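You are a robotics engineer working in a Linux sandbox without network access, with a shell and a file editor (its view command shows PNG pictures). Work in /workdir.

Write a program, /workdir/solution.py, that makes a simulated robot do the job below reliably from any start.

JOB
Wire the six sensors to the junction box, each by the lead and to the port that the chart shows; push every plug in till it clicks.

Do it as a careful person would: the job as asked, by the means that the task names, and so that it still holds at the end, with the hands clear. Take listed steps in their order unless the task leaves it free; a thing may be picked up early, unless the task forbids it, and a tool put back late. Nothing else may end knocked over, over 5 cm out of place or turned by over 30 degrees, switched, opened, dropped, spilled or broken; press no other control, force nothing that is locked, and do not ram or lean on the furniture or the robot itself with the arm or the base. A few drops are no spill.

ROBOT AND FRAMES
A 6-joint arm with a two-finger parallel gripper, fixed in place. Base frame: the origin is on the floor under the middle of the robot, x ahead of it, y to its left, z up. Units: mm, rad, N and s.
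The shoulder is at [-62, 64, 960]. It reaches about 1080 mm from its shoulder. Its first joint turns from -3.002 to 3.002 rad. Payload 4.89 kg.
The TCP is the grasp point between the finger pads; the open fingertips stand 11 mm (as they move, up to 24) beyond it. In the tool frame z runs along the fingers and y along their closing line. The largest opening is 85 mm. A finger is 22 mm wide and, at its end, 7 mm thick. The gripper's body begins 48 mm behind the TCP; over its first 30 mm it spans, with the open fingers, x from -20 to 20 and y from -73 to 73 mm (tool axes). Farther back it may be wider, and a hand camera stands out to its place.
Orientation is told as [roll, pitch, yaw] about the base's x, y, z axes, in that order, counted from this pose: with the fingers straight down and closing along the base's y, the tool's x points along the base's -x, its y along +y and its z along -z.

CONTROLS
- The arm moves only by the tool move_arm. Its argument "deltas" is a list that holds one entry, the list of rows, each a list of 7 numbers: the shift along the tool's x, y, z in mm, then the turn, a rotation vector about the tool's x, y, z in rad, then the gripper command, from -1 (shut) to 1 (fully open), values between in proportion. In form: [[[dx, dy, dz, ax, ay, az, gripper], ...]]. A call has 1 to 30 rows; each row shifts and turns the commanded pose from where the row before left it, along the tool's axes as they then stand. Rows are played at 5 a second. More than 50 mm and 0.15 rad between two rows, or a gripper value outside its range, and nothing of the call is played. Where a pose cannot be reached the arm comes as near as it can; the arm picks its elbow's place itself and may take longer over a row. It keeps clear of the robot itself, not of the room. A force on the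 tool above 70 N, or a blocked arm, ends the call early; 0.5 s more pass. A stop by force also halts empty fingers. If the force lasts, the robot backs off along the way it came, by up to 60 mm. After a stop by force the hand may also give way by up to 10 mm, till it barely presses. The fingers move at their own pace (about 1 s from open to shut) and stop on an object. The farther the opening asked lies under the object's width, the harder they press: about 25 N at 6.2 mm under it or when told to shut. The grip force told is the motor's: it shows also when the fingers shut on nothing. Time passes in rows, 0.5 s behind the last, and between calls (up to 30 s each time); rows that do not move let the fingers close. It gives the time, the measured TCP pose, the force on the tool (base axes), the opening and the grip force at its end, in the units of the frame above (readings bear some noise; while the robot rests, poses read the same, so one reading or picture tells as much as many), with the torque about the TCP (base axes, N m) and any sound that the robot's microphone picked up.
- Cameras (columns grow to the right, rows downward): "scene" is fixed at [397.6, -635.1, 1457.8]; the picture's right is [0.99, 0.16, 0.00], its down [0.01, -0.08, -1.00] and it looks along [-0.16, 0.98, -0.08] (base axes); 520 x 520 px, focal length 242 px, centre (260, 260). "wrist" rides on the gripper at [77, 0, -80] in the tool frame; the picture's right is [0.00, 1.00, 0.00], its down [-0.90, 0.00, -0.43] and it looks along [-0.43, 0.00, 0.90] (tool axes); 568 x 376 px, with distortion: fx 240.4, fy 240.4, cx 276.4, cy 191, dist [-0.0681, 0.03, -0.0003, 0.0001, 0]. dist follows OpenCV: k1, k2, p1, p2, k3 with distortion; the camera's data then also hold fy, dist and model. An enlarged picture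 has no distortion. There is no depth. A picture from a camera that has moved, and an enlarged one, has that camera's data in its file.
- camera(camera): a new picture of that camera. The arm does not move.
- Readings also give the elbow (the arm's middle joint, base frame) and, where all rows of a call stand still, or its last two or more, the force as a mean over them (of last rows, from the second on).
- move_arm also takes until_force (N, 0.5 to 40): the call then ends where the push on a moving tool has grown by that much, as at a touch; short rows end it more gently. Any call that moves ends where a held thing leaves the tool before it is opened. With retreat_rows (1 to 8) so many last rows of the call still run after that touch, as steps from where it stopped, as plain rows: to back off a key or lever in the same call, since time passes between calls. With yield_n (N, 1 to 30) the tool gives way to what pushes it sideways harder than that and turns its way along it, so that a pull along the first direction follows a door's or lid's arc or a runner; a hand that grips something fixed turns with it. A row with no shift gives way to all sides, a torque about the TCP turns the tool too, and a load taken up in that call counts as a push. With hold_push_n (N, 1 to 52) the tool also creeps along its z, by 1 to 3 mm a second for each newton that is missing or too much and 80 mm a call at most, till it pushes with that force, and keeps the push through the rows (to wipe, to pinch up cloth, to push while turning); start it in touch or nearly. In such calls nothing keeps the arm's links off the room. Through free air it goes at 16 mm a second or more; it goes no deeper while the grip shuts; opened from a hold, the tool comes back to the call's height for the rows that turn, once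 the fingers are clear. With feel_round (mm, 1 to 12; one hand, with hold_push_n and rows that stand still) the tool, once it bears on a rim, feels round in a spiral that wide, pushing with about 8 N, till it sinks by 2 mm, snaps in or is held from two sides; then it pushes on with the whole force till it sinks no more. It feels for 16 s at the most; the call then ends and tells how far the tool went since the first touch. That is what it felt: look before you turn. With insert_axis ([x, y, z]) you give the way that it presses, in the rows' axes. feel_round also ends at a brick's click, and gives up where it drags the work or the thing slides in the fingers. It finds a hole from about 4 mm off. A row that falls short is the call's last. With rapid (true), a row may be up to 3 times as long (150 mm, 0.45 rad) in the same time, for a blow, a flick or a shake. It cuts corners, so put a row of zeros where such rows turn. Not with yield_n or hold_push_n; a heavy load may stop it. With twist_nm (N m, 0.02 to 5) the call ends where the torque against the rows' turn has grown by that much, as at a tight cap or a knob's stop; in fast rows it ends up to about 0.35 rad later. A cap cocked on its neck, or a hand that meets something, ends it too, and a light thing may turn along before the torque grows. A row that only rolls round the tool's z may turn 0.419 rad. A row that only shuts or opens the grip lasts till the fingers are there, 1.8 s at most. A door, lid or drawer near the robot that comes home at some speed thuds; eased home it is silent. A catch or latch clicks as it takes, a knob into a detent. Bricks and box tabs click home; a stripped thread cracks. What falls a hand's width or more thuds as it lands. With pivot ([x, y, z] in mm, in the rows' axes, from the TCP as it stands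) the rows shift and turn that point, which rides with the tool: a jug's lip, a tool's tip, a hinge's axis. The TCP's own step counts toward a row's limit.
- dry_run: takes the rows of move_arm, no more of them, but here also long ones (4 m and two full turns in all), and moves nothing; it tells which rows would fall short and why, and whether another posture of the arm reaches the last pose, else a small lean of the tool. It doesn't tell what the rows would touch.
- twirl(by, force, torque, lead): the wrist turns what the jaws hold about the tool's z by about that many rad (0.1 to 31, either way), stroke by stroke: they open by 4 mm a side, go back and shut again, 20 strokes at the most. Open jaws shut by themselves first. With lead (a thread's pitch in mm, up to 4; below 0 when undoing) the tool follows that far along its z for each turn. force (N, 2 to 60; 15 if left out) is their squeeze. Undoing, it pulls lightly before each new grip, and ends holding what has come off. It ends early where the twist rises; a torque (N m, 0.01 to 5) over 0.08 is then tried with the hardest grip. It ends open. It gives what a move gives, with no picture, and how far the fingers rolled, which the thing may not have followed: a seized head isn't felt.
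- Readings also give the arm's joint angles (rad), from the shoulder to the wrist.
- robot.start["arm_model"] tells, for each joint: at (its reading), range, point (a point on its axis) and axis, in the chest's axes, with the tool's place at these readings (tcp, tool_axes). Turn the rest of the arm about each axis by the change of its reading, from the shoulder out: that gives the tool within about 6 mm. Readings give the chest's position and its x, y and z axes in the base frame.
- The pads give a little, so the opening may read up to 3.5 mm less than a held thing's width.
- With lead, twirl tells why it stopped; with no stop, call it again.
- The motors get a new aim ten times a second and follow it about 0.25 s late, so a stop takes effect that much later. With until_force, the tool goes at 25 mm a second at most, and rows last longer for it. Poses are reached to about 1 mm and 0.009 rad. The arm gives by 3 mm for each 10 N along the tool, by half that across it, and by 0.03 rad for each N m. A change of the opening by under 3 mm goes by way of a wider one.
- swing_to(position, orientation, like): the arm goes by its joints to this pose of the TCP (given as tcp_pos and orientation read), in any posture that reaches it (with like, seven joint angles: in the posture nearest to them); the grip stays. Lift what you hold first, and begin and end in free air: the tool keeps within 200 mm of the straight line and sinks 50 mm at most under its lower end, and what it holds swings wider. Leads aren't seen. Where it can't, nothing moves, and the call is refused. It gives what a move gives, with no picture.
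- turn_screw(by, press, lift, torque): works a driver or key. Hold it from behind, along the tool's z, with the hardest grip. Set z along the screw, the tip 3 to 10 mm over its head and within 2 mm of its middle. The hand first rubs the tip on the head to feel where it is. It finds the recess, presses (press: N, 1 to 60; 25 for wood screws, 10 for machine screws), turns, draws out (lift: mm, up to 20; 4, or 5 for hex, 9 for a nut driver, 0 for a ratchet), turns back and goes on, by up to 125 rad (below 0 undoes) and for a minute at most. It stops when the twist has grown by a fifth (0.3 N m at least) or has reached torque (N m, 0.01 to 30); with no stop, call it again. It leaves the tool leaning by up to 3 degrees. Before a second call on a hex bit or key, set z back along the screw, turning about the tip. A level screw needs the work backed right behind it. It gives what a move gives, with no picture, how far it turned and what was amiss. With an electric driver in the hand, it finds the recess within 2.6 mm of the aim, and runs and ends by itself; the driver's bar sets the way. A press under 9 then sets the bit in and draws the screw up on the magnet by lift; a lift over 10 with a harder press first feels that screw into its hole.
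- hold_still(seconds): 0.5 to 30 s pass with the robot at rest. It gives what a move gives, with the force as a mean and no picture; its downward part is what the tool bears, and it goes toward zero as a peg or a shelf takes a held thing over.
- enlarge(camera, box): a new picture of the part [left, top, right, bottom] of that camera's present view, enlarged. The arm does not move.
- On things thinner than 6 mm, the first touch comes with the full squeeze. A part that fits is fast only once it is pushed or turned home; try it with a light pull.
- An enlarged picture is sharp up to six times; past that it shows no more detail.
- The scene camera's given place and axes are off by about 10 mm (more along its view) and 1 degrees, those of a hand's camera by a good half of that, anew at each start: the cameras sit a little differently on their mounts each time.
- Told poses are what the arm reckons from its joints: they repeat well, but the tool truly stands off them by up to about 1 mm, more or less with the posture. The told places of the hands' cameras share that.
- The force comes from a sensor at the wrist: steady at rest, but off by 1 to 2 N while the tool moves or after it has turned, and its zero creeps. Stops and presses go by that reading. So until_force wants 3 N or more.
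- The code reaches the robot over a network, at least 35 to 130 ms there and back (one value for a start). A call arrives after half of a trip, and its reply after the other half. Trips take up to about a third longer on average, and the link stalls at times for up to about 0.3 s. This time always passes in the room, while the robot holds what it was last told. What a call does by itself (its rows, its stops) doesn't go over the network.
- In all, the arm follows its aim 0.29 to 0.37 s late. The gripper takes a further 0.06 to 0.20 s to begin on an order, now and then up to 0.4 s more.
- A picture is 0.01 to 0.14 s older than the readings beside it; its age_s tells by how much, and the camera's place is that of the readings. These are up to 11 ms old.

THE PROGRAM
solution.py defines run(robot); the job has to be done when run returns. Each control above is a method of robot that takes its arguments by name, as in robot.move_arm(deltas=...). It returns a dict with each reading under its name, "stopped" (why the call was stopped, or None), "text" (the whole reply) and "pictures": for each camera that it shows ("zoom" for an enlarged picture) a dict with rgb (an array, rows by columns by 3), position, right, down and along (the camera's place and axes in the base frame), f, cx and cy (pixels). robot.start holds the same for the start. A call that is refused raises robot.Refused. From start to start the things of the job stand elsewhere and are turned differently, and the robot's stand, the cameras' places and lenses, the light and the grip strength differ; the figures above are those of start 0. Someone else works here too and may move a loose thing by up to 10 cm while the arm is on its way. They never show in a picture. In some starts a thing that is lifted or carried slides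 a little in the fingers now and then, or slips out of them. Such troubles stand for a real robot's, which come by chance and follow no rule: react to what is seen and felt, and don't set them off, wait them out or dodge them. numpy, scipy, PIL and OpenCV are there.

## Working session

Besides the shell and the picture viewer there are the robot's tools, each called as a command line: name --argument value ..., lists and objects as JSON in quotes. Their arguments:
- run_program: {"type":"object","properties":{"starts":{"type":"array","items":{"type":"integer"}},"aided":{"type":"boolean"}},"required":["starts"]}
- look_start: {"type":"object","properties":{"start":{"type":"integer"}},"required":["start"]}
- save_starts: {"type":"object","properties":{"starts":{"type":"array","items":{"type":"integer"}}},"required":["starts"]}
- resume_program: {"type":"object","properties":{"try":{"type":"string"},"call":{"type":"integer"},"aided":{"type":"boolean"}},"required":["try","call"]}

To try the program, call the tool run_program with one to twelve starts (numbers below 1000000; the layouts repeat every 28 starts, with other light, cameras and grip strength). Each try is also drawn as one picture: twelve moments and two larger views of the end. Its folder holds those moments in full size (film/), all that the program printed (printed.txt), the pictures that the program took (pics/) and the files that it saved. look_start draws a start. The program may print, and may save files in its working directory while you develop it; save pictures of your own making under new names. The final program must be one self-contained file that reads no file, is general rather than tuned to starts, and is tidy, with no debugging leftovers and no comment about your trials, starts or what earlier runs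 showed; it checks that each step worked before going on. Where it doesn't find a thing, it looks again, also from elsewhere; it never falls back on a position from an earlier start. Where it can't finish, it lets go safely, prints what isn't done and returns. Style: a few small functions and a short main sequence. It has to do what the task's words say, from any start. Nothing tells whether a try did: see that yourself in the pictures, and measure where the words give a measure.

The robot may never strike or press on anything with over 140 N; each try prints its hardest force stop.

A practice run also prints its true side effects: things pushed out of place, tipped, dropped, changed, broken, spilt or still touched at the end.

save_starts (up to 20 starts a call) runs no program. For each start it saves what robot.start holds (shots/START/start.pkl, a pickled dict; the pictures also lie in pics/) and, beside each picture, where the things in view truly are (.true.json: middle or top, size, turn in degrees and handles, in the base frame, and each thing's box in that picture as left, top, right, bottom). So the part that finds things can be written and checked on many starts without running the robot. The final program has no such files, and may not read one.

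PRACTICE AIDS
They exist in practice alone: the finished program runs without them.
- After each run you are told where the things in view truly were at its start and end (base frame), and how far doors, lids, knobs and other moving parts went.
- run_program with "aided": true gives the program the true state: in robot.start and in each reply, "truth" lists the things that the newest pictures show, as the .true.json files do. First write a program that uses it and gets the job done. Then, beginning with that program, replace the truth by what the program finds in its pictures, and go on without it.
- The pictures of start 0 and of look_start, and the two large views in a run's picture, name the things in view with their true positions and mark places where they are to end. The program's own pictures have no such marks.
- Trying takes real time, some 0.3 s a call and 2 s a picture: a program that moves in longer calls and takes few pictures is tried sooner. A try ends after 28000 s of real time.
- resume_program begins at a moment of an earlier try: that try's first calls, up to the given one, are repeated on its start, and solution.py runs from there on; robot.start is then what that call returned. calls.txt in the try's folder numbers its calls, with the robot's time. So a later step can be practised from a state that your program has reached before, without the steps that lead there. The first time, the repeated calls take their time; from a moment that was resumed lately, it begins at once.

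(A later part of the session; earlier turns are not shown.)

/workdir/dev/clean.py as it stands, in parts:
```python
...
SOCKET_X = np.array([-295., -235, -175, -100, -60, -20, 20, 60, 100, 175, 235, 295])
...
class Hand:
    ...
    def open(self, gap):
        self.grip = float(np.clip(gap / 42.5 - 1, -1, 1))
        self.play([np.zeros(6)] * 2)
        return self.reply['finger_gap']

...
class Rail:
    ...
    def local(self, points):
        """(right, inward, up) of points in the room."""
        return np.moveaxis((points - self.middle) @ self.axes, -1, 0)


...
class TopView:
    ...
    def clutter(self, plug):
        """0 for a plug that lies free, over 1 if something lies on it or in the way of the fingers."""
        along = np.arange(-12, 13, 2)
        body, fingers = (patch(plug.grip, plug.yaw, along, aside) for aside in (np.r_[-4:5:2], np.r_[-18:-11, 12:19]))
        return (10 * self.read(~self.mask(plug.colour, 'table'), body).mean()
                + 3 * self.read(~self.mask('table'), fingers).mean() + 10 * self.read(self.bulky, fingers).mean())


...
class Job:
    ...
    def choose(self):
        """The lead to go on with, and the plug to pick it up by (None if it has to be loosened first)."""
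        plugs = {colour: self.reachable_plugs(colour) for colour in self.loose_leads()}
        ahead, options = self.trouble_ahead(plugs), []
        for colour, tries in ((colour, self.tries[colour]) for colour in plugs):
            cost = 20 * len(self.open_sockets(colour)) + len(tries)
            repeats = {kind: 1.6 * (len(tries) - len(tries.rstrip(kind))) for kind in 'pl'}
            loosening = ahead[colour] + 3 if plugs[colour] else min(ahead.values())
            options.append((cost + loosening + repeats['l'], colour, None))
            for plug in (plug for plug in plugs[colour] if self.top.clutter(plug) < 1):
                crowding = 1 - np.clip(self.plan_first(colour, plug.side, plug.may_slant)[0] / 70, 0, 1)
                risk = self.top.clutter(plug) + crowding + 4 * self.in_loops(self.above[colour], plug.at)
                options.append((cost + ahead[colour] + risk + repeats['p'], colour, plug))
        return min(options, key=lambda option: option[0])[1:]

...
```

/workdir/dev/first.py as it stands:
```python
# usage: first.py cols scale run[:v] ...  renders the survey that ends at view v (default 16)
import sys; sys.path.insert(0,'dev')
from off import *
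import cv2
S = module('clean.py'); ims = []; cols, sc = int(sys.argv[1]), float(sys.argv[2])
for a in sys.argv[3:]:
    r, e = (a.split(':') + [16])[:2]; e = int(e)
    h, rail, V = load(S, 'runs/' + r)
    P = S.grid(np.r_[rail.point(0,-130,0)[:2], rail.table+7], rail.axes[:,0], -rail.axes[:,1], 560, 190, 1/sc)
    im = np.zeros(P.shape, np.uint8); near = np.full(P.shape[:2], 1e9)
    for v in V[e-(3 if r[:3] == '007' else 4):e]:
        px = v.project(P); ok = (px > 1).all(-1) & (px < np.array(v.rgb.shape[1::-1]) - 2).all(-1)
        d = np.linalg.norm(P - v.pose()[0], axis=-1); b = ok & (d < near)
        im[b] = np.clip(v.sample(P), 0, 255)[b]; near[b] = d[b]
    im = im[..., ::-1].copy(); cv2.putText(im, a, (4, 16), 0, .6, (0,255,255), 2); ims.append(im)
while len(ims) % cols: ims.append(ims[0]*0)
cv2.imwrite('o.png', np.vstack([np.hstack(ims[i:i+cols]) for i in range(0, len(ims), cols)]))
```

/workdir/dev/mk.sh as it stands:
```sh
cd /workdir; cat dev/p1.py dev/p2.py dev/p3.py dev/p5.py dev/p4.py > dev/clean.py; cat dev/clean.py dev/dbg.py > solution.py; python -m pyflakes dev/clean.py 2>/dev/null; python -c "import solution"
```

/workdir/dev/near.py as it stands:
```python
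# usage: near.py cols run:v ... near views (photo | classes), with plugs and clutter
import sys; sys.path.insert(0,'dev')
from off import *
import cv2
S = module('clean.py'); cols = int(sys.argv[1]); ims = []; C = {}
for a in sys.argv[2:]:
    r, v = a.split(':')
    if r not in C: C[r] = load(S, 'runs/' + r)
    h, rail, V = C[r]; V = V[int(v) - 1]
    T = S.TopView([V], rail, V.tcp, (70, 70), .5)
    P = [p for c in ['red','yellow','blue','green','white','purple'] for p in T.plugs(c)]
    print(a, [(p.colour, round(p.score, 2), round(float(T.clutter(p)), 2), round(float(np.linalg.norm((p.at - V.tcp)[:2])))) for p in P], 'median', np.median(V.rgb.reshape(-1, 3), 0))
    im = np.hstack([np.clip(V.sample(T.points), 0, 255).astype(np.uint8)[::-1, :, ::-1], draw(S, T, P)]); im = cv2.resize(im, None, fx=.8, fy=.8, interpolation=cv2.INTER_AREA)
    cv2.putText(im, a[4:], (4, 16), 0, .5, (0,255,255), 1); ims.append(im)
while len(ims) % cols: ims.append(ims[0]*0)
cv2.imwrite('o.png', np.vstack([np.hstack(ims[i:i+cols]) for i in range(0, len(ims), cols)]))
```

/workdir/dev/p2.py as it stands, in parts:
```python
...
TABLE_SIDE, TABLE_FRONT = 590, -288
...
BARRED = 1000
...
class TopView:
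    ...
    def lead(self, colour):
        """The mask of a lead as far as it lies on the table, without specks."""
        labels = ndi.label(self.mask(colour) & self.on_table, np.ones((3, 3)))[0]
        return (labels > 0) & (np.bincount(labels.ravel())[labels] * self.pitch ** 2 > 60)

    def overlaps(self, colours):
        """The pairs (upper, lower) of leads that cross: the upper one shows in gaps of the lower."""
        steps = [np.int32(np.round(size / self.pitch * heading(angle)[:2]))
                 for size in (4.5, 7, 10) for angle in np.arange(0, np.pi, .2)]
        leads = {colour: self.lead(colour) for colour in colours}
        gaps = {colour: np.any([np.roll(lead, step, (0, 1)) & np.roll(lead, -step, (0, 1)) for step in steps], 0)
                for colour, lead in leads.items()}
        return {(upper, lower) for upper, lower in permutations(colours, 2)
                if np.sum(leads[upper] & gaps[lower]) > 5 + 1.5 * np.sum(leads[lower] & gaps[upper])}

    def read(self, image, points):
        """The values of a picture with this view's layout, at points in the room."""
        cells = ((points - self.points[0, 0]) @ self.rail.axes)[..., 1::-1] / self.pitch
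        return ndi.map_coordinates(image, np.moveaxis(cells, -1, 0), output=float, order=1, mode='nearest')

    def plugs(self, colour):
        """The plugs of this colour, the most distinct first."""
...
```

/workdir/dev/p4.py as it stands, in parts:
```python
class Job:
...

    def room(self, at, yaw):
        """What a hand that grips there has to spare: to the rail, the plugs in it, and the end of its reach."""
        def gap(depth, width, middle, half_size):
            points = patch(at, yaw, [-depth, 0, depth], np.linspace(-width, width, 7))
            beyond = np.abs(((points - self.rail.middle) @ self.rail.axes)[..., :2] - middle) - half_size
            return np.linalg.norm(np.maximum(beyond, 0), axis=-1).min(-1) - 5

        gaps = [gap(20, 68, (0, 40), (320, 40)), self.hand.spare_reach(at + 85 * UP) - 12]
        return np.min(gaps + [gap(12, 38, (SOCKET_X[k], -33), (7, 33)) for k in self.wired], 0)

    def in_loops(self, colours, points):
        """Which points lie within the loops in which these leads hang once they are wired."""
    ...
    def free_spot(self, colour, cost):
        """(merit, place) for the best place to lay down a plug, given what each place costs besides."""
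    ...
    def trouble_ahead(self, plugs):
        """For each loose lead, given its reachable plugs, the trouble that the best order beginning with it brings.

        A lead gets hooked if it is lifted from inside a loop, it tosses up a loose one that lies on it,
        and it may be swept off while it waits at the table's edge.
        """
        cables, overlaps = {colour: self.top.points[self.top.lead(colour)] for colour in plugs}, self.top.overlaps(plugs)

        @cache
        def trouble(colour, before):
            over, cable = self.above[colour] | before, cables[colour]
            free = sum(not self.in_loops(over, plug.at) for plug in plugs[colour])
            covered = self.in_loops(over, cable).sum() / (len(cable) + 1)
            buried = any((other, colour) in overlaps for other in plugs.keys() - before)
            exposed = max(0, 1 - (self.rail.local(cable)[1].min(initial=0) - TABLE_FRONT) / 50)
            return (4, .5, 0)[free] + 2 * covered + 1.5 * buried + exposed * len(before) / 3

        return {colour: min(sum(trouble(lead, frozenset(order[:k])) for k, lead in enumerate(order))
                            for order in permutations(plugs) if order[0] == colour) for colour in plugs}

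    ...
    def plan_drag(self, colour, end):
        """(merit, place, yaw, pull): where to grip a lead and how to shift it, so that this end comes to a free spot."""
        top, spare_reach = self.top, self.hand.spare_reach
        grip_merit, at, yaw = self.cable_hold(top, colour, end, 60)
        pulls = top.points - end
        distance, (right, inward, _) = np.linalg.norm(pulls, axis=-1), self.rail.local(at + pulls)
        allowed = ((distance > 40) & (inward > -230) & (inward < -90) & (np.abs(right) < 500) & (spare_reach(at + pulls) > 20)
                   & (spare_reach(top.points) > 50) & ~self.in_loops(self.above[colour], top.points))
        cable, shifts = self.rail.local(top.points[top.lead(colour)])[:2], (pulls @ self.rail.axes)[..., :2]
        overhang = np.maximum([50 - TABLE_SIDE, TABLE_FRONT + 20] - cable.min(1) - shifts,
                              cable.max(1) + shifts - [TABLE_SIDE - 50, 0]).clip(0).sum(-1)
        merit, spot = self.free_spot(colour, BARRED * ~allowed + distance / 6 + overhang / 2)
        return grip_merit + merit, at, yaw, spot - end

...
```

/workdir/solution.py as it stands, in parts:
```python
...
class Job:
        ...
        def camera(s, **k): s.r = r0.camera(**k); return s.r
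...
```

run_program --starts '[97,148,60,152,95,143,58,121]'

```text
start 97: the program ran to its end; ended at 1111 s after 433 calls; force stops 0; side effects: none; picture: runs/022_start97/film.png
truly, at the start (base frame, mm): red sensor lead middle [758.0, 490.0, 743.0]; red sensor plug middle [888.0, 475.0, 747.0], turned 95.0 degrees; red sensor plug middle [884.0, 525.0, 747.0], turned 95.0 degrees; yellow sensor lead middle [307.0, 558.0, 743.0]; yellow sensor plug middle [442.0, 560.0, 747.0], turned -67.0 degrees; yellow sensor plug middle [422.0, 606.0, 747.0], turned -67.0 degrees; blue sensor lead middle [120.0, 520.0, 743.0]; blue sensor plug middle [242.0, 471.0, 747.0], turned 79.0 degrees; blue sensor plug middle [251.0, 520.0, 747.0], turned -102.0 degrees; green sensor lead middle [118.0, 596.0, 743.0]; green sensor plug middle [-11.0, 573.0, 747.0], turned -91.0 degrees; green sensor plug middle [-11.0, 623.0, 747.0], turned -91.0 degrees; white sensor lead middle [520.0, 472.0, 743.0]; white sensor plug middle [390.0, 454.0, 747.0], turned -93.0 degrees; white sensor plug middle [393.0, 504.0, 747.0], turned -93.0 degrees; purple sensor lead middle [786.0, 614.0, 743.0]
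truly, at the end (base frame, mm): red sensor lead middle [267.0, 561.0, 765.0]; red sensor plug middle [400.0, 666.0, 785.0], turned -5.0 degrees; red sensor plug middle [125.0, 666.0, 785.0], turned -179.0 degrees; yellow sensor lead middle [246.0, 543.0, 759.0]; yellow sensor plug middle [320.0, 666.0, 785.0], turned -4.0 degrees; yellow sensor plug middle [185.0, 666.0, 785.0], turned -179.0 degrees; blue sensor lead middle [344.0, 550.0, 757.0]; blue sensor plug middle [440.0, 666.0, 784.0], turned -139.0 degrees; blue sensor plug middle [245.0, 666.0, 785.0], turned -5.0 degrees; green sensor lead middle [476.0, 555.0, 760.0]; green sensor plug middle [360.0, 666.0, 785.0], turned -57.0 degrees; green sensor plug middle [595.0, 666.0, 785.0], turned 178.0 degrees; white sensor lead middle [588.0, 543.0, 759.0]; white sensor plug middle [520.0, 666.0, 785.0], turned 1.0 degrees; white sensor plug middle [655.0, 666.0, 785.0], turned 6.0 degrees; purple sensor lead middle [595.0, 553.0, 764.0]
wired 12 steps 13 drag 1 fail 0 unplug 0 feel 0 pops 0 thuds 0

start 148: the program ran to its end; ended at 1104 s after 433 calls; force stops 0; side effects: none; picture: runs/022_start148/film.png
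truly, at the start (base frame, mm): red sensor lead middle [709.0, 464.0, 741.0]; red sensor plug middle [839.0, 483.0, 747.0], turned -69.0 degrees; red sensor plug middle [822.0, 530.0, 747.0], turned -70.0 degrees; yellow sensor lead middle [390.0, 659.0, 743.0]; yellow sensor plug middle [509.0, 602.0, 747.0], turned 77.0 degrees; yellow sensor plug middle [521.0, 650.0, 747.0], turned -105.0 degrees; blue sensor lead middle [137.0, 501.0, 743.0]; blue sensor plug middle [268.0, 491.0, 747.0], turned 97.0 degrees; blue sensor plug middle [262.0, 541.0, 747.0], turned 98.0 degrees; green sensor lead middle [213.0, 669.0, 743.0]; green sensor plug middle [97.0, 650.0, 747.0], turned -72.0 degrees; green sensor plug middle [82.0, 697.0, 747.0], turned -72.0 degrees; white sensor lead middle [512.0, 571.0, 743.0]; white sensor plug middle [406.0, 515.0, 747.0], turned -55.0 degrees; white sensor plug middle [377.0, 556.0, 747.0], turned -55.0 degrees; purple sensor lead middle [749.0, 642.0, 743.0]
truly, at the end (base frame, mm): red sensor lead middle [313.0, 613.0, 760.0]; red sensor plug middle [450.0, 716.0, 785.0], turned 4.0 degrees; red sensor plug middle [175.0, 716.0, 785.0], turned -2.0 degrees; yellow sensor lead middle [311.0, 594.0, 760.0]; yellow sensor plug middle [370.0, 716.0, 785.0], turned 80.0 degrees; yellow sensor plug middle [235.0, 716.0, 785.0], turned 178.0 degrees; blue sensor lead middle [393.0, 598.0, 760.0]; blue sensor plug middle [490.0, 716.0, 785.0], turned 158.0 degrees; blue sensor plug middle [295.0, 716.0, 785.0], turned -93.0 degrees; green sensor lead middle [523.0, 604.0, 764.0]; green sensor plug middle [410.0, 716.0, 785.0], turned -2.0 degrees; green sensor plug middle [645.0, 716.0, 785.0], turned -1.0 degrees; white sensor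 lead middle [653.0, 609.0, 767.0]; white sensor plug middle [705.0, 716.0, 785.0], turned 0.0 degrees; white sensor plug middle [570.0, 716.0, 785.0], turned 1.0 degrees; purple sensor lead middle [652.0, 627.0, 759.0]
wired 12 steps 13 drag 1 fail 0 unplug 0 feel 0 pops 0 thuds 0

start 60: the program ran to its end; ended at 1088 s after 415 calls; force stops 0; side effects: none; picture: runs/022_start60/film.png
truly, at the start (base frame, mm): red sensor lead middle [691.0, 535.0, 743.0]; red sensor plug middle [813.0, 487.0, 747.0], turned 80.0 degrees; red sensor plug middle [823.0, 536.0, 747.0], turned 80.0 degrees; yellow sensor lead middle [382.0, 549.0, 743.0]; yellow sensor plug middle [503.0, 601.0, 747.0], turned 41.0 degrees; yellow sensor plug middle [476.0, 642.0, 747.0], turned -56.0 degrees; blue sensor lead middle [12.0, 468.0, 742.0]; blue sensor plug middle [139.0, 505.0, 747.0], turned -62.0 degrees; blue sensor plug middle [115.0, 550.0, 747.0], turned -62.0 degrees; green sensor lead middle [154.0, 582.0, 743.0]; green sensor plug middle [20.0, 574.0, 747.0], turned -111.0 degrees; green sensor plug middle [37.0, 621.0, 747.0], turned -111.0 degrees; white sensor lead middle [458.0, 538.0, 743.0]; white sensor plug middle [330.0, 511.0, 747.0], turned 81.0 degrees; white sensor plug middle [329.0, 563.0, 747.0], turned -88.0 degrees; purple sensor lead middle [775.0, 640.0, 743.0]
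truly, at the end (base frame, mm): red sensor lead middle [215.0, 611.0, 764.0]; red sensor plug middle [350.0, 716.0, 785.0], turned -3.0 degrees; red sensor plug middle [75.0, 716.0, 785.0], turned 179.0 degrees; yellow sensor lead middle [209.0, 594.0, 758.0]; yellow sensor plug middle [270.0, 716.0, 785.0], turned 117.0 degrees; yellow sensor plug middle [135.0, 716.0, 785.0], turned 180.0 degrees; blue sensor lead middle [291.0, 616.0, 760.0]; blue sensor plug middle [195.0, 716.0, 785.0], turned 1.0 degrees; blue sensor plug middle [390.0, 716.0, 785.0], turned 1.0 degrees; green sensor lead middle [434.0, 606.0, 761.0]; green sensor plug middle [310.0, 716.0, 785.0], turned -149.0 degrees; green sensor plug middle [545.0, 716.0, 785.0], turned -180.0 degrees; white sensor lead middle [543.0, 594.0, 758.0]; white sensor plug middle [470.0, 716.0, 785.0], turned -1.0 degrees; white sensor plug middle [605.0, 716.0, 785.0], turned -1.0 degrees; purple sensor lead middle [546.0, 603.0, 763.0]
wired 12 steps 12 drag 0 fail 0 unplug 0 feel 0 pops 0 thuds 0

start 152: the program ran to its end; ended at 1064 s after 415 calls; force stops 0; side effects: none; picture: runs/022_start152/film.png
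truly, at the start (base frame, mm): red sensor lead middle [635.0, 473.0, 744.0]; yellow sensor lead middle [273.0, 592.0, 743.0]; yellow sensor plug middle [405.0, 584.0, 747.0], turned -83.0 degrees; yellow sensor plug middle [398.0, 634.0, 747.0], turned -83.0 degrees; blue sensor lead middle [30.0, 468.0, 741.0]; blue sensor plug middle [155.0, 513.0, 747.0], turned -59.0 degrees; blue sensor plug middle [128.0, 555.0, 747.0], turned -59.0 degrees; green sensor lead middle [108.0, 702.0, 743.0]; green sensor plug middle [-16.0, 667.0, 747.0], turned -80.0 degrees; green sensor plug middle [-24.0, 716.0, 747.0], turned -80.0 degrees; white sensor lead middle [532.0, 481.0, 744.0]; white sensor plug middle [405.0, 481.0, 747.0], turned 76.0 degrees; white sensor plug middle [407.0, 531.0, 747.0], turned 77.0 degrees; purple sensor lead middle [738.0, 581.0, 743.0]; purple sensor plug middle [607.0, 583.0, 747.0], turned -102.0 degrees; purple sensor plug middle [617.0, 632.0, 747.0], turned -102.0 degrees
truly, at the end (base frame, mm): red sensor lead middle [208.0, 611.0, 762.0]; red sensor plug middle [350.0, 716.0, 785.0], turned 16.0 degrees; red sensor plug middle [75.0, 716.0, 785.0], turned 1.0 degrees; yellow sensor lead middle [211.0, 593.0, 761.0]; yellow sensor plug middle [270.0, 716.0, 785.0], turned 145.0 degrees; yellow sensor plug middle [135.0, 716.0, 785.0], turned 179.0 degrees; blue sensor lead middle [292.0, 599.0, 758.0]; blue sensor plug middle [390.0, 716.0, 785.0], turned 0.0 degrees; blue sensor plug middle [195.0, 716.0, 785.0], turned 1.0 degrees; green sensor lead middle [424.0, 604.0, 762.0]; green sensor plug middle [310.0, 716.0, 785.0], turned -1.0 degrees; green sensor plug middle [545.0, 716.0, 785.0], turned -70.0 degrees; white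 sensor lead middle [539.0, 594.0, 758.0]; white sensor plug middle [470.0, 716.0, 785.0], turned 1.0 degrees; white sensor plug middle [605.0, 716.0, 785.0], turned 0.0 degrees; purple sensor lead middle [548.0, 604.0, 762.0]
wired 12 steps 12 drag 0 fail 0 unplug 0 feel 0 pops 0 thuds 0

start 95: the program ran to its end; ended at 1211 s after 590 calls; force stops 0; side effects: sw blue lead a on the floor; sw blue lead b on the floor; picture: runs/022_start95/film.png
truly, at the start (base frame, mm): red sensor lead middle [703.0, 459.0, 743.0]; yellow sensor lead middle [319.0, 519.0, 743.0]; yellow sensor plug middle [449.0, 541.0, 747.0], turned 111.0 degrees; yellow sensor plug middle [432.0, 588.0, 747.0], turned -69.0 degrees; blue sensor lead middle [51.0, 391.0, 743.0]; blue sensor plug middle [183.0, 385.0, 747.0], turned 99.0 degrees; blue sensor plug middle [175.0, 434.0, 747.0], turned 100.0 degrees; green sensor lead middle [177.0, 565.0, 743.0]; green sensor plug middle [46.0, 555.0, 747.0], turned -97.0 degrees; green sensor plug middle [51.0, 605.0, 747.0], turned -97.0 degrees; white sensor lead middle [445.0, 506.0, 745.0]; white sensor plug middle [318.0, 514.0, 747.0], turned -97.0 degrees; white sensor plug middle [325.0, 566.0, 747.0], turned -97.0 degrees; purple sensor lead middle [690.0, 522.0, 744.0]; purple sensor plug middle [565.0, 518.0, 747.0], turned 82.0 degrees; purple sensor plug middle [559.0, 565.0, 747.0], turned -100.0 degrees
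truly, at the end (base frame, mm): red sensor lead middle [205.0, 512.0, 766.0]; red sensor plug middle [350.0, 616.0, 785.0], turned 156.0 degrees; red sensor plug middle [75.0, 616.0, 786.0], turned 122.0 degrees; yellow sensor lead middle [198.0, 494.0, 759.0]; yellow sensor plug middle [270.0, 616.0, 785.0], turned 6.0 degrees; yellow sensor plug middle [135.0, 616.0, 785.0], turned 178.0 degrees; blue sensor lead middle [321.0, 229.0, 3.0]; green sensor lead middle [424.0, 503.0, 763.0]; green sensor plug middle [310.0, 616.0, 785.0], turned -6.0 degrees; green sensor plug middle [545.0, 616.0, 785.0], turned -179.0 degrees; white sensor lead middle [543.0, 499.0, 776.0]; white sensor plug middle [605.0, 616.0, 785.0], turned -180.0 degrees; white sensor plug middle [470.0, 616.0, 785.0], turned -180.0 degrees; purple sensor lead middle [544.0, 506.0, 759.0]; purple sensor plug middle [430.0, 616.0, 785.0], turned -180.0 degrees
Not done: 2 of the plugs of the blue lead could not be put in.
wired 10 steps 22 drag 11 fail 11 unplug 0 feel 0 pops 0 thuds 3

start 143: the program ran to its end; ended at 1131 s after 433 calls; force stops 0; side effects: none; picture: runs/022_start143/film.png
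truly, at the start (base frame, mm): red sensor lead middle [807.0, 389.0, 745.0]; red sensor plug middle [919.0, 448.0, 747.0], turned 110.0 degrees; red sensor plug middle [888.0, 486.0, 747.0], turned 144.0 degrees; yellow sensor lead middle [383.0, 579.0, 743.0]; yellow sensor plug middle [496.0, 511.0, 747.0], turned -110.0 degrees; yellow sensor plug middle [513.0, 558.0, 747.0], turned -111.0 degrees; blue sensor lead middle [83.0, 414.0, 744.0]; blue sensor plug middle [207.0, 422.0, 747.0], turned 101.0 degrees; blue sensor plug middle [212.0, 458.0, 747.0], turned 81.0 degrees; green sensor lead middle [98.0, 444.0, 744.0]; green sensor plug middle [-26.0, 486.0, 747.0], turned 36.0 degrees; green sensor plug middle [-2.0, 528.0, 747.0], turned -119.0 degrees; white sensor lead middle [472.0, 458.0, 743.0]; white sensor plug middle [357.0, 406.0, 747.0], turned -67.0 degrees; white sensor plug middle [338.0, 452.0, 747.0], turned -67.0 degrees; purple sensor lead middle [709.0, 492.0, 743.0]
truly, at the end (base frame, mm): red sensor lead middle [264.0, 515.0, 767.0]; red sensor plug middle [125.0, 616.0, 785.0], turned -179.0 degrees; red sensor plug middle [400.0, 616.0, 785.0], turned 176.0 degrees; yellow sensor lead middle [259.0, 494.0, 761.0]; yellow sensor plug middle [320.0, 616.0, 785.0], turned 29.0 degrees; yellow sensor plug middle [185.0, 616.0, 785.0], turned 179.0 degrees; blue sensor lead middle [332.0, 499.0, 761.0]; blue sensor plug middle [440.0, 616.0, 785.0], turned 179.0 degrees; blue sensor plug middle [245.0, 616.0, 785.0], turned -177.0 degrees; green sensor lead middle [479.0, 525.0, 766.0]; green sensor plug middle [360.0, 616.0, 785.0], turned 35.0 degrees; green sensor plug middle [595.0, 616.0, 785.0], turned 178.0 degrees; white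 sensor lead middle [571.0, 496.0, 760.0]; white sensor plug middle [520.0, 616.0, 785.0], turned -6.0 degrees; white sensor plug middle [655.0, 616.0, 785.0], turned -1.0 degrees; purple sensor lead middle [596.0, 505.0, 759.0]
wired 12 steps 13 drag 1 fail 0 unplug 0 feel 0 pops 0 thuds 0

start 58: the program ran to its end; ended at 1141 s after 451 calls; force stops 0; side effects: none; picture: runs/022_start58/film.png
truly, at the start (base frame, mm): red sensor lead middle [734.0, 523.0, 743.0]; red sensor plug middle [839.0, 471.0, 747.0], turned -90.0 degrees; yellow sensor lead middle [282.0, 567.0, 744.0]; yellow sensor plug middle [428.0, 560.0, 747.0], turned 100.0 degrees; yellow sensor plug middle [379.0, 657.0, 747.0], turned 114.0 degrees; blue sensor lead middle [114.0, 510.0, 743.0]; blue sensor plug middle [236.0, 463.0, 747.0], turned 80.0 degrees; blue sensor plug middle [245.0, 508.0, 747.0], turned -91.0 degrees; green sensor lead middle [212.0, 550.0, 744.0]; green sensor plug middle [85.0, 514.0, 747.0], turned 92.0 degrees; green sensor plug middle [84.0, 561.0, 747.0], turned 94.0 degrees; white sensor lead middle [457.0, 451.0, 743.0]; white sensor plug middle [326.0, 453.0, 747.0], turned -103.0 degrees; white sensor plug middle [336.0, 502.0, 747.0], turned -102.0 degrees; purple sensor lead middle [721.0, 542.0, 744.0]; purple sensor plug middle [590.0, 514.0, 747.0], turned -3.0 degrees
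truly, at the end (base frame, mm): red sensor lead middle [262.0, 605.0, 771.0]; red sensor plug middle [400.0, 666.0, 785.0], turned -32.0 degrees; red sensor plug middle [125.0, 666.0, 785.0], turned 179.0 degrees; yellow sensor lead middle [251.0, 544.0, 769.0]; yellow sensor plug middle [320.0, 666.0, 785.0], turned -4.0 degrees; yellow sensor plug middle [185.0, 666.0, 785.0], turned -179.0 degrees; blue sensor lead middle [335.0, 552.0, 756.0]; blue sensor plug middle [440.0, 666.0, 785.0], turned 171.0 degrees; blue sensor plug middle [245.0, 666.0, 785.0], turned -4.0 degrees; green sensor lead middle [476.0, 554.0, 761.0]; green sensor plug middle [360.0, 666.0, 785.0], turned -1.0 degrees; green sensor plug middle [595.0, 666.0, 785.0], turned 177.0 degrees; white sensor lead middle [591.0, 543.0, 761.0]; white sensor plug middle [520.0, 666.0, 785.0], turned 0.0 degrees; white sensor plug middle [655.0, 666.0, 785.0], turned 0.0 degrees; purple sensor lead middle [600.0, 554.0, 760.0]
wired 12 steps 14 drag 2 fail 0 unplug 0 feel 0 pops 0 thuds 0

start 121: the program ran to its end; ended at 1088 s after 433 calls; force stops 0; side effects: none; picture: runs/022_start121/film.png
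truly, at the start (base frame, mm): red sensor lead middle [471.0, 528.0, 743.0]; red sensor plug middle [583.0, 460.0, 747.0], turned 70.0 degrees; red sensor plug middle [601.0, 507.0, 747.0], turned 70.0 degrees; yellow sensor lead middle [186.0, 604.0, 743.0]; yellow sensor plug middle [304.0, 583.0, 747.0], turned -107.0 degrees; yellow sensor plug middle [318.0, 631.0, 747.0], turned -107.0 degrees; blue sensor lead middle [6.0, 472.0, 743.0]; blue sensor plug middle [136.0, 457.0, 747.0], turned 94.0 degrees; blue sensor plug middle [133.0, 506.0, 747.0], turned 95.0 degrees; green sensor lead middle [16.0, 667.0, 743.0]; green sensor plug middle [-97.0, 661.0, 747.0], turned -73.0 degrees; green sensor plug middle [-111.0, 709.0, 747.0], turned -73.0 degrees; white sensor lead middle [380.0, 460.0, 743.0]; white sensor plug middle [250.0, 471.0, 747.0], turned -106.0 degrees; white sensor plug middle [263.0, 519.0, 747.0], turned -106.0 degrees; purple sensor lead middle [561.0, 531.0, 743.0]
truly, at the end (base frame, mm): red sensor lead middle [164.0, 562.0, 763.0]; red sensor plug middle [300.0, 666.0, 785.0], turned 174.0 degrees; red sensor plug middle [25.0, 666.0, 785.0], turned 5.0 degrees; yellow sensor lead middle [175.0, 549.0, 757.0]; yellow sensor plug middle [220.0, 666.0, 785.0], turned 22.0 degrees; yellow sensor plug middle [85.0, 666.0, 785.0], turned -13.0 degrees; blue sensor lead middle [239.0, 552.0, 769.0]; blue sensor plug middle [145.0, 666.0, 785.0], turned 0.0 degrees; blue sensor plug middle [340.0, 666.0, 785.0], turned -1.0 degrees; green sensor lead middle [361.0, 559.0, 764.0]; green sensor plug middle [260.0, 666.0, 785.0], turned -50.0 degrees; green sensor plug middle [495.0, 666.0, 785.0], turned 178.0 degrees; white sensor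 lead middle [493.0, 543.0, 760.0]; white sensor plug middle [420.0, 666.0, 785.0], turned 1.0 degrees; white sensor plug middle [555.0, 666.0, 785.0], turned 13.0 degrees; purple sensor lead middle [496.0, 554.0, 760.0]
wired 12 steps 13 drag 1 fail 0 unplug 0 feel 0 pops 0 thuds 0
```

```bash
cd /workdir; grep -v "push_home.*snap\|\] pick.*True\|aim.*True\|seat\|wire.*True" runs/022_start95/events.txt | cut -c1-130 | head -24
```

```text
[v12 t33] chart 0.92 {'red': (0, 5), 'yellow': (1, 3), 'blue': (2, 6), 'green': (9, 4), 'white': (10, 8), 'purple': (11, 7)}
[v16 t39] choose  -> yellow +1[ 78. -92.]/-70 s1.03 gap 85.2 Fmax 0.0
[v17 t55] plan [-459. -143.]
[v17 t74]      carry [  77.4 -120.6  441.6] F [ 0.   0.5 -1. ] gap 13.6 thud None 
[v22 t147] choose  -> yellow +0[-427. -121.]/73 s1.18 gap 26.0 Fmax 0.0
[v28 t199] choose  -> red +1[ 468. -212.]/-95 s1.18 gap 26.0 Fmax 0.0
[v29 t215] plan [-336. -159.]
[v34 t312] choose  -> red +0[-312. -152.]/71 s1.20 gap 26.0 Fmax 0.0
[v40 t358] choose  -> green None gap 26.0 Fmax 0.0
[v41 t372]      reach_down [-200.   -96.1  -20.5] F [ 0.5 -0.5  0. ] gap 14.0  stopped in row 13: F much  
[v41 t381]      drag [-268.5 -142.7   29.1] F [0.8 1.3 0. ] gap 3.2  stopped in row 3: F much a 
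[v41 t383]      drag [-267.9 -141.5   -7.1] F [ 0.2  2.6 -0.4] gap 3.2  stopped in row 2: F much a 
[v41 t383] drag green -> True gap 3.2 Fmax 0.8
[v45 t393] choose  -> purple -1[177. -98.]/78 s1.20 gap 26.0 Fmax 0.0
[v46 t409] plan [ 322. -161.]
[v51 t480] choose  -> purple +0[ 223. -205.]/-99 s1.20 gap 26.0 Fmax 0.0
[v53 t512] aim 11 -> False gap 13.2 Fmax 0.8
[v53 t522]      lay_down [ 295.6 -110.5  -11.8] F [-0.2  0.4  1.4] gap 13.2  stopped in row 4: F much a 
[v53 t522] wire purple 11 None 0.00 -> False gap 13.2 Fmax 0.6
[v57 t531] choose  -> purple +0[ 295. -107.]/-39 s1.18 gap 26.0 Fmax 0.0
[v63 t573] choose  -> white +1[  -6. -196.]/-164 s1.19 gap 26.0 Fmax 0.0
[v64 t588] plan [  38. -200.]
[v69 t659] choose  -> white +0[  53. -204.]/102 s1.19 gap 26.0 Fmax 0.0
[v75 t707] choose  -> green -1[-384.  -93.]/67 s1.19 gap 26.0 Fmax 0.0
```

```bash
cd /workdir && grep thud runs/022_start95/events.txt | cut -c1-130; grep choose runs/022_start95/events.txt | sed -n 10,14p | cut -c1-80; python dev/first.py 2 0.62 022_start95:{16,22,28,34,40,45,75,81}
```

```text
[v17 t74]      carry [  77.4 -120.6  441.6] F [ 0.   0.5 -1. ] gap 13.6 thud None 
[v88 t879]      let_go [-127.5 -197.5   57.1] F [0.  0.5 0.3] gap 26.0 thud, thud None 
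[v69 t659] choose  -> white +0[  53. -204.]/102 s1.19 gap 26.0 Fmax 0.0
[v75 t707] choose  -> green -1[-384.  -93.]/67 s1.19 gap 26.0 Fmax 0.0
[v81 t804] choose  -> green +0[  73. -188.]/-66 s1.14 gap 26.0 Fmax 0.0
[v87 t850] choose  -> blue None gap 26.0 Fmax 0.0
[v100 t897] choose  -> blue None gap 26.0 Fmax 0.0
```

View /workdir/o.png

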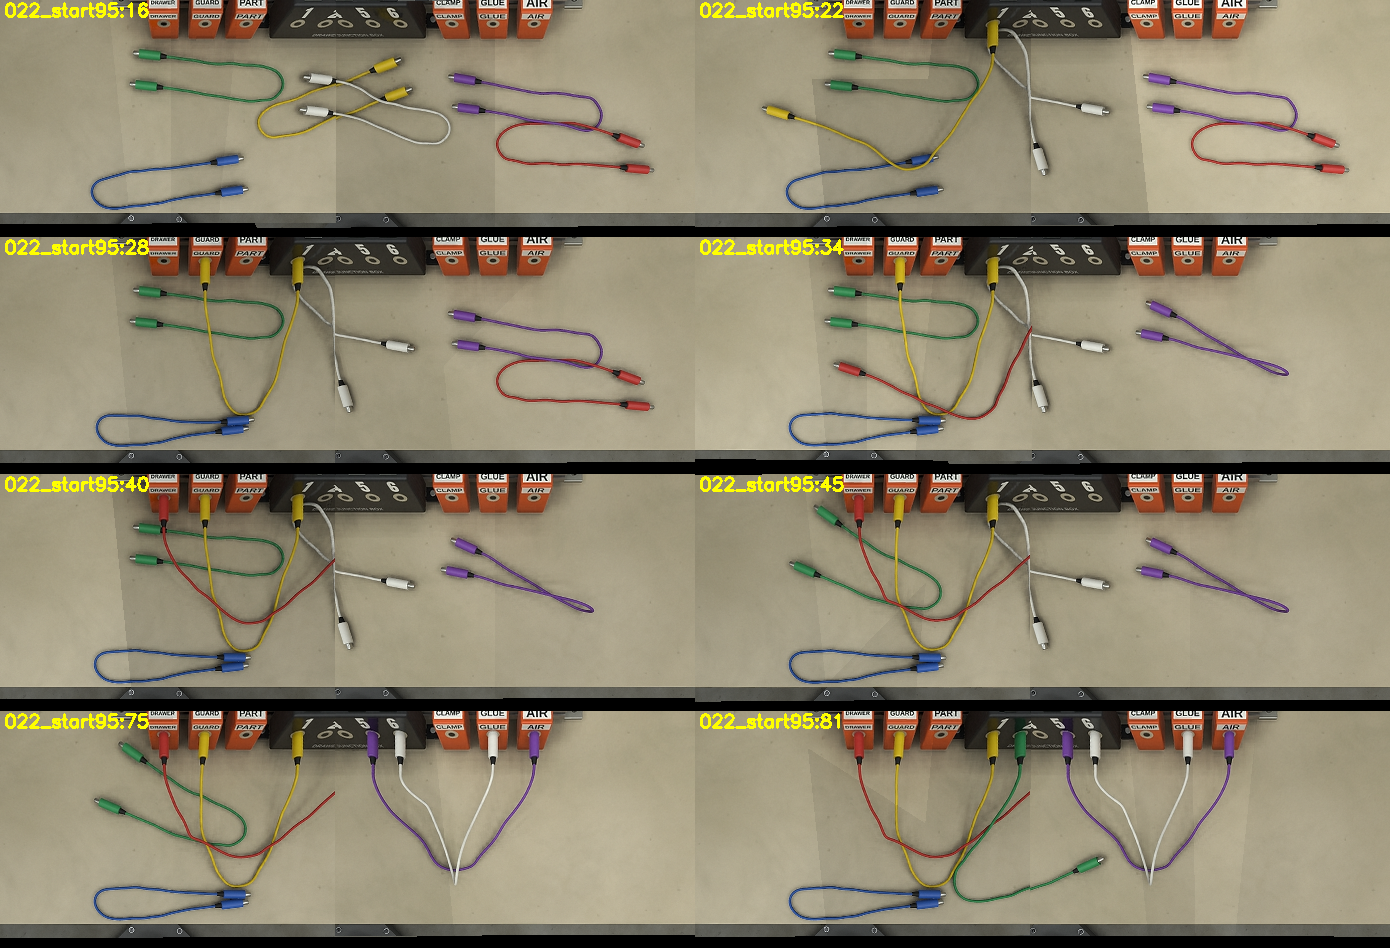

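```bash
cd /workdir && grep -A4 "v87" runs/022_start95/events.txt | cut -c1-140 | head; awk '$2>849 && $2<881' runs/022_start95/calls.txt; python dev/c6.py 022_start95:87:blue; cp o.png o1.png; python dev/near.py 1 022_start95:88; python -c "
import cv2,numpy as np
a,b=cv2.imread('o1.png')[:,:640],cv2.imread('o.png'); a=cv2.resize(a,(720,225)); cv2.imwrite('o.png',np.hstack([a,cv2.resize(b,(450,225))]))"
```

```text
[v87 t850] choose  -> blue None gap 26.0 Fmax 0.0
[v88 t862]      reach_down [-244.3 -232.7  -20.4] F [-0.1  0.5 -0.2] gap 14.0  stopped in row 14: F much  
[v88 t876] drag blue -> True gap 3.2 Fmax 0.9
[v88 t879]      let_go [-127.5 -197.5   57.1] F [0.  0.5 0.3] gap 26.0 thud, thud None 
[v100 t897] choose  -> blue None gap 26.0 Fmax 0.0
319 850.0 s move_arm
320 850.1 s enlarge
321 850.1 s enlarge
322 852.5 s move_arm
323 855.7 s move_arm
324 857.0 s move_arm
325 857.1 s enlarge
326 859.0 s move_arm
327 862.3 s move_arm
328 864.0 s move_arm
329 867.1 s move_arm
330 873.1 s move_arm
331 875.8 s move_arm
332 877.3 s move_arm
333 878.8 s move_arm
022_start95:87:blue clutter [7.35] merits [75] 0.3s
022_start95:88 [] median [138. 126. 107.]
```

View /workdir/o.png

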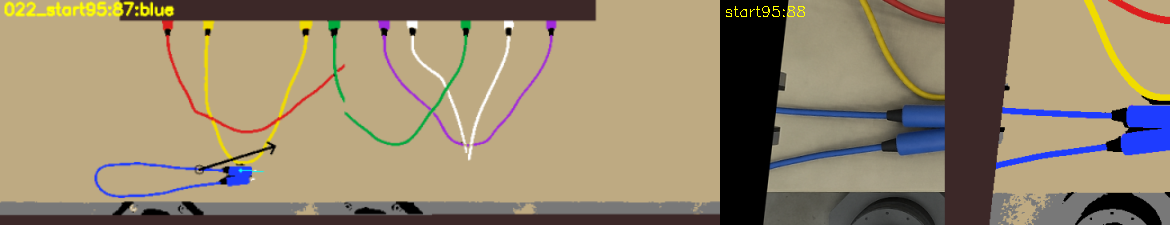

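```bash
cd /workdir && cp solution.py /tmp/sol_keep.py && cat > dev/watch.py <<'E'
import numpy as np, cv2
from scipy.spatial.transform import Rotation as R
def run(robot):
    st = {'r': robot.start, 'g': -1.}; ims = []
    def shot():
        a = robot.camera(camera='wrist')['pictures']['wrist']['rgb'][::-1, ::-1]
        ims.append(cv2.resize(a[..., ::-1], (426, 282), interpolation=cv2.INTER_AREA))
    def shift(by):
        ax = R.from_euler('xyz', st['r']['orientation']).as_matrix() * [-1, 1, -1]; n = int(np.linalg.norm(by) / 5) + 1
        st['r'] = robot.move_arm(deltas=[[[*map(float, ax.T @ by / n), 0, 0, 0, st['g']]] * n + [[0] * 6 + [st['g']]] * 2]); shot()
    shot(); shift(np.array([0, 0, 50.]))
    for k in range(3): shift(np.array([117, 35, 0]) / 3)
    shift(np.array([0, 0, -42.])); st['g'] = -.39; shift(np.zeros(3)); shift(np.array([0, 0, 70.]))
    while len(ims) % 3: ims.append(ims[0] * 0)
    cv2.imwrite('watch.png', np.vstack([np.hstack(ims[i:i + 3]) for i in range(0, len(ims), 3)]))
E
cp dev/watch.py solution.py
```

```text
(no output)
```

resume_program --try "022_start95" --call 328

```text
start 95: the program ran to its end; ended at 885 s after 15 calls; force stops 0; side effects: none; picture: runs/023_start95/film.png
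truly, at the start (base frame, mm): red sensor lead middle [703.0, 459.0, 743.0]; yellow sensor lead middle [319.0, 519.0, 743.0]; yellow sensor plug middle [449.0, 541.0, 747.0], turned 111.0 degrees; yellow sensor plug middle [432.0, 588.0, 747.0], turned -69.0 degrees; blue sensor lead middle [51.0, 391.0, 743.0]; blue sensor plug middle [183.0, 385.0, 747.0], turned 99.0 degrees; blue sensor plug middle [175.0, 434.0, 747.0], turned 100.0 degrees; green sensor lead middle [177.0, 565.0, 743.0]; green sensor plug middle [46.0, 555.0, 747.0], turned -97.0 degrees; green sensor plug middle [51.0, 605.0, 747.0], turned -97.0 degrees; white sensor lead middle [445.0, 506.0, 745.0]; white sensor plug middle [318.0, 514.0, 747.0], turned -97.0 degrees; white sensor plug middle [325.0, 566.0, 747.0], turned -97.0 degrees; purple sensor lead middle [690.0, 522.0, 744.0]; purple sensor plug middle [565.0, 518.0, 747.0], turned 82.0 degrees; purple sensor plug middle [559.0, 565.0, 747.0], turned -100.0 degrees
truly, at the end (base frame, mm): red sensor lead middle [205.0, 511.0, 766.0]; yellow sensor lead middle [197.0, 494.0, 759.0]; yellow sensor plug middle [270.0, 616.0, 785.0], turned -4.0 degrees; yellow sensor plug middle [133.0, 615.0, 785.0], turned 174.0 degrees; blue sensor lead middle [174.0, 364.0, 678.0]; blue sensor plug middle [317.0, 454.0, 747.0], turned -54.0 degrees; green sensor lead middle [424.0, 503.0, 764.0]; green sensor plug middle [310.0, 616.0, 785.0], turned -5.0 degrees; purple sensor lead middle [544.0, 506.0, 759.0]
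```

```bash
cd /workdir && head -3 solution.py && sh dev/mk.sh && head -2 solution.py && ls runs/023_start95
```

```text
import numpy as np, cv2
from scipy.spatial.transform import Rotation as R
def run(robot):
"""Wire six sensors to a junction box as the chart behind it shows."""
from dataclasses import dataclass
calls.txt
film
film.png
pics
printed.txt
solution.py
watch.png
```

View /workdir/runs/023_start95/watch.png

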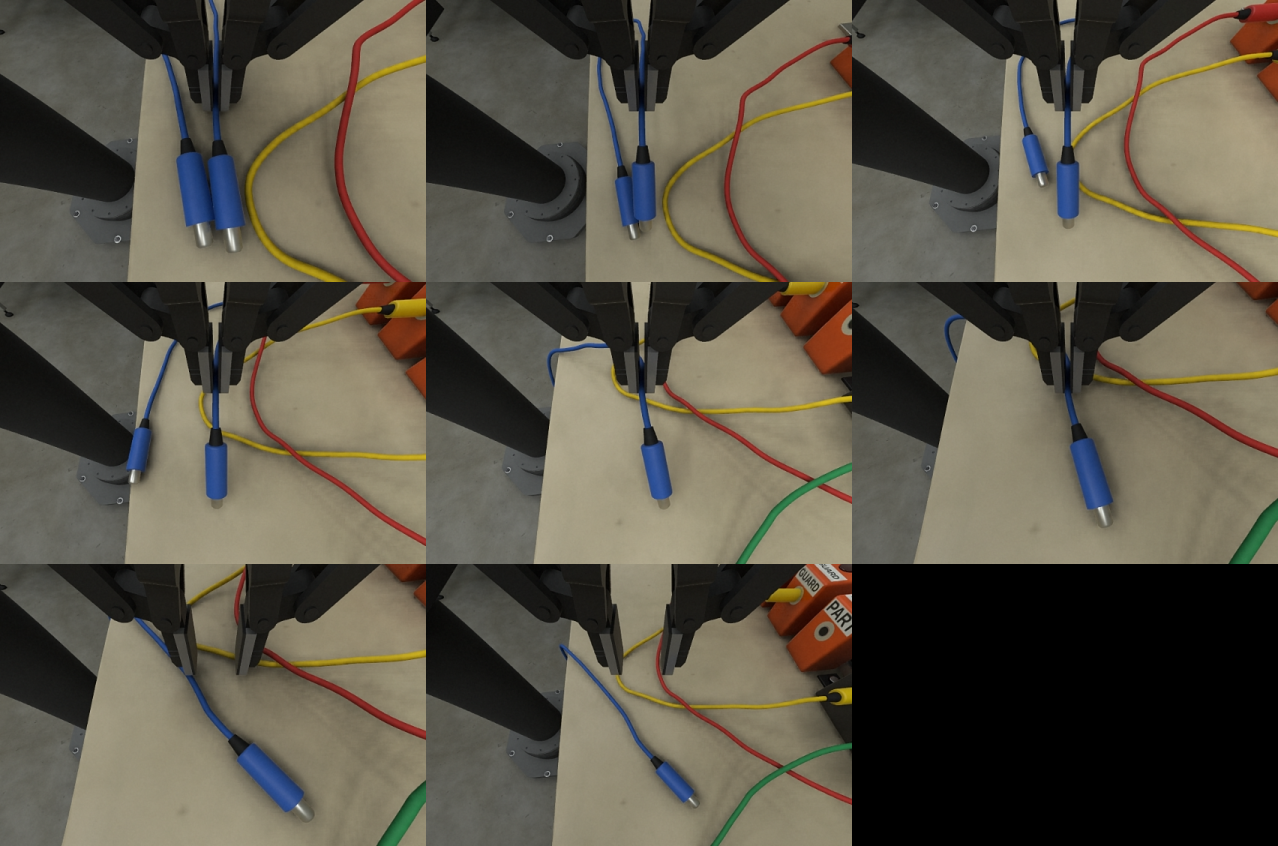

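```bash
cd /workdir && python - <<'E'
def sub(f, a, b):
    s = open(f).read(); assert s.count(a) == 1, (f, a, s.count(a)); open(f, 'w').write(s.replace(a, b))
sub('dev/p2.py', '''    def overlaps(self, colours):''', '''    def exposure(self, colour):
        """1 for a lead that reaches the table's front edge, 0 for one that lies well clear of it."""
        return max(0, 1 - (self.inward[self.lead(colour)].min(initial=0) - TABLE_FRONT) / 80)

    def overlaps(self, colours):''')
f = 'dev/p4.py'
sub(f, '''    def room(self, at, yaw):
        """What a hand that grips there has to spare: to the rail, the plugs in it, and the end of its reach."""''',
'''    def room(self, at, yaw, also_wired=()):
        """What a hand that grips there has to spare: to the rail, the plugs in it, and the end of its reach."""''')
sub(f, '''        return np.min(gaps + [gap(12, 38, (SOCKET_X[k], -33), (7, 33)) for k in self.wired], 0)''',
'''        taken = self.wired.union(*(self.wiring[colour] for colour in also_wired))
        return np.min(gaps + [gap(12, 38, (SOCKET_X[k], -33), (7, 33)) for k in taken], 0)''')
sub(f, '''        cables, overlaps = {colour: self.top.points[self.top.lead(colour)] for colour in plugs}, self.top.overlaps(plugs)
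''', '''        top, overlaps = self.top, self.top.overlaps(plugs)
        leads = {colour: (top.points[top.lead(colour)], top.exposure(colour)) for colour in plugs}
''')
sub(f, '''            over, cable = self.above[colour] | before, cables[colour]
            free = sum(not self.in_loops(over, plug.at) for plug in plugs[colour])
''', '''            over, (cable, exposure) = self.above[colour] | before, leads[colour]
            free = sum(self.room(plug.grip, plug.yaw, before) > 0 and not self.in_loops(over, plug.at)
                       for plug in plugs[colour])
''')
sub(f, '''            exposed = max(0, 1 - (self.rail.local(cable)[1].min(initial=0) - TABLE_FRONT) / 50)
            return (4, .5, 0)[free] + 2 * covered + 1.5 * buried + exposed * len(before) / 3
''', '''            return (4, .5, 0)[free] + 2 * covered + 1.5 * buried + exposure * len(before) / 3
''')
sub(f, '''so that this end comes to a free spot."""
''', '''so that this end comes to a free spot.

        Shifted towards its plugs, a lead splays, and the other plug may roll over the table's edge.
        """
''')
sub(f, '''        merit, spot = self.free_spot(colour, BARRED * ~allowed + distance / 6 + overhang / 2)
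''', '''        splay = (pulls @ (end - at)).clip(0) / (np.linalg.norm(end - at) + 1) * (.1 + 2 * top.exposure(colour))
        merit, spot = self.free_spot(colour, BARRED * ~allowed + distance / 6 + overhang / 2 + splay)
''')
E
sh dev/mk.sh; python dev/c5.py 022_start{95,148,143,58,152} 018_start{38,35,32,34} 2>&1 | grep -v "clutter\|overlaps" | awk '/start/{printf "\n%s:",$1; next} {printf " %s%s%s", $1, ($2=="None"?"(DRAG)":""), (/BURIED/?"(BURIED)":""); t=$NF} END{print "", t}'; python dev/c6.py 022_start95:87:blue 016_start10:16:green 016_start8:16:red 018_start34:76:white 018_start30:109:yellow 017_start10:167:white
```

```text
022_start95: yellow purple white blue green red
022_start148: red(DRAG) purple white blue yellow green
022_start143: red(DRAG) blue yellow purple white green
022_start58: red(DRAG) purple white green blue yellow(DRAG)
022_start152: yellow blue red purple white green
018_start38: green(DRAG) white blue red yellow(DRAG) purple(DRAG)
018_start35: red(DRAG) yellow purple blue white(DRAG) green(DRAG)
018_start32: yellow white blue red green purple
018_start34: yellow red purple white blue green 0.3s
022_start95:87:blue clutter [7.35] merits [72] 0.3s
016_start10:16:green clutter [0.0, 0.0] merits [4, 10] 0.4s
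016_start8:16:red clutter [0.0, 0.0] merits [81, 65] 0.4s
018_start34:76:white clutter [7.72, 6.78] merits [43, 45] 0.5s
018_start30:109:yellow clutter [0.0, 0.18] merits [64, 6] 0.6s
017_start10:167:white clutter [2.85, 4.21] merits [47, 37] 0.5s
```

View /workdir/o.png

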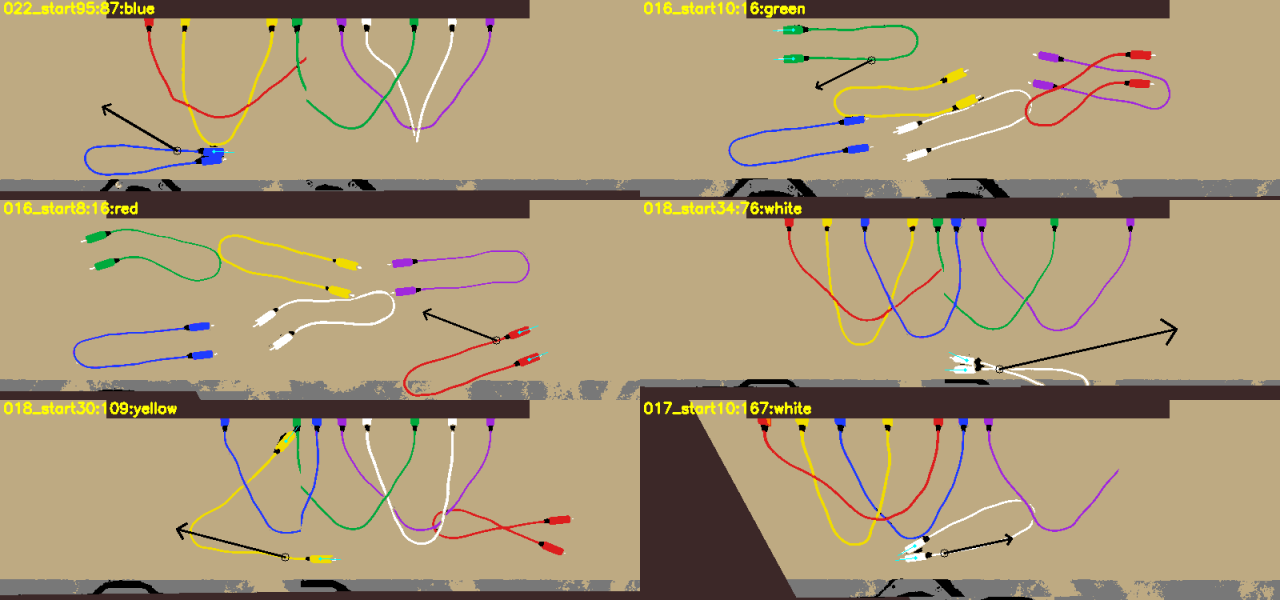

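```bash
cd /workdir && python - <<'E'
def sub(f, a, b):
    s = open(f).read(); assert s.count(a) == 1, (f, a, s.count(a)); open(f, 'w').write(s.replace(a, b))
f = 'dev/p4.py'
sub(f, '''            loosening = ahead[colour] + 3 if plugs[colour] else min(ahead.values())
            options.append((cost + loosening + repeats['l'], colour, None))
            for plug in (plug for plug in plugs[colour] if self.top.clutter(plug) < 1):
''', '''            free = [plug for plug in plugs[colour] if self.top.clutter(plug) < 1]
            can_wait = free or plugs[colour] and self.top.exposure(colour) < .4
            options.append((cost + (ahead[colour] + 3 if can_wait else min(ahead.values())) + repeats['l'], colour, None))
            for plug in free:
''')
E
sh dev/mk.sh; awk 'length>120{print FILENAME": "FNR": "length}' dev/p[1-5].py; wc -l dev/clean.py
```

```text
dev/p4.py: 109: 122
dev/p4.py: 275: 126
dev/p5.py: 26: 121
912 dev/clean.py
```

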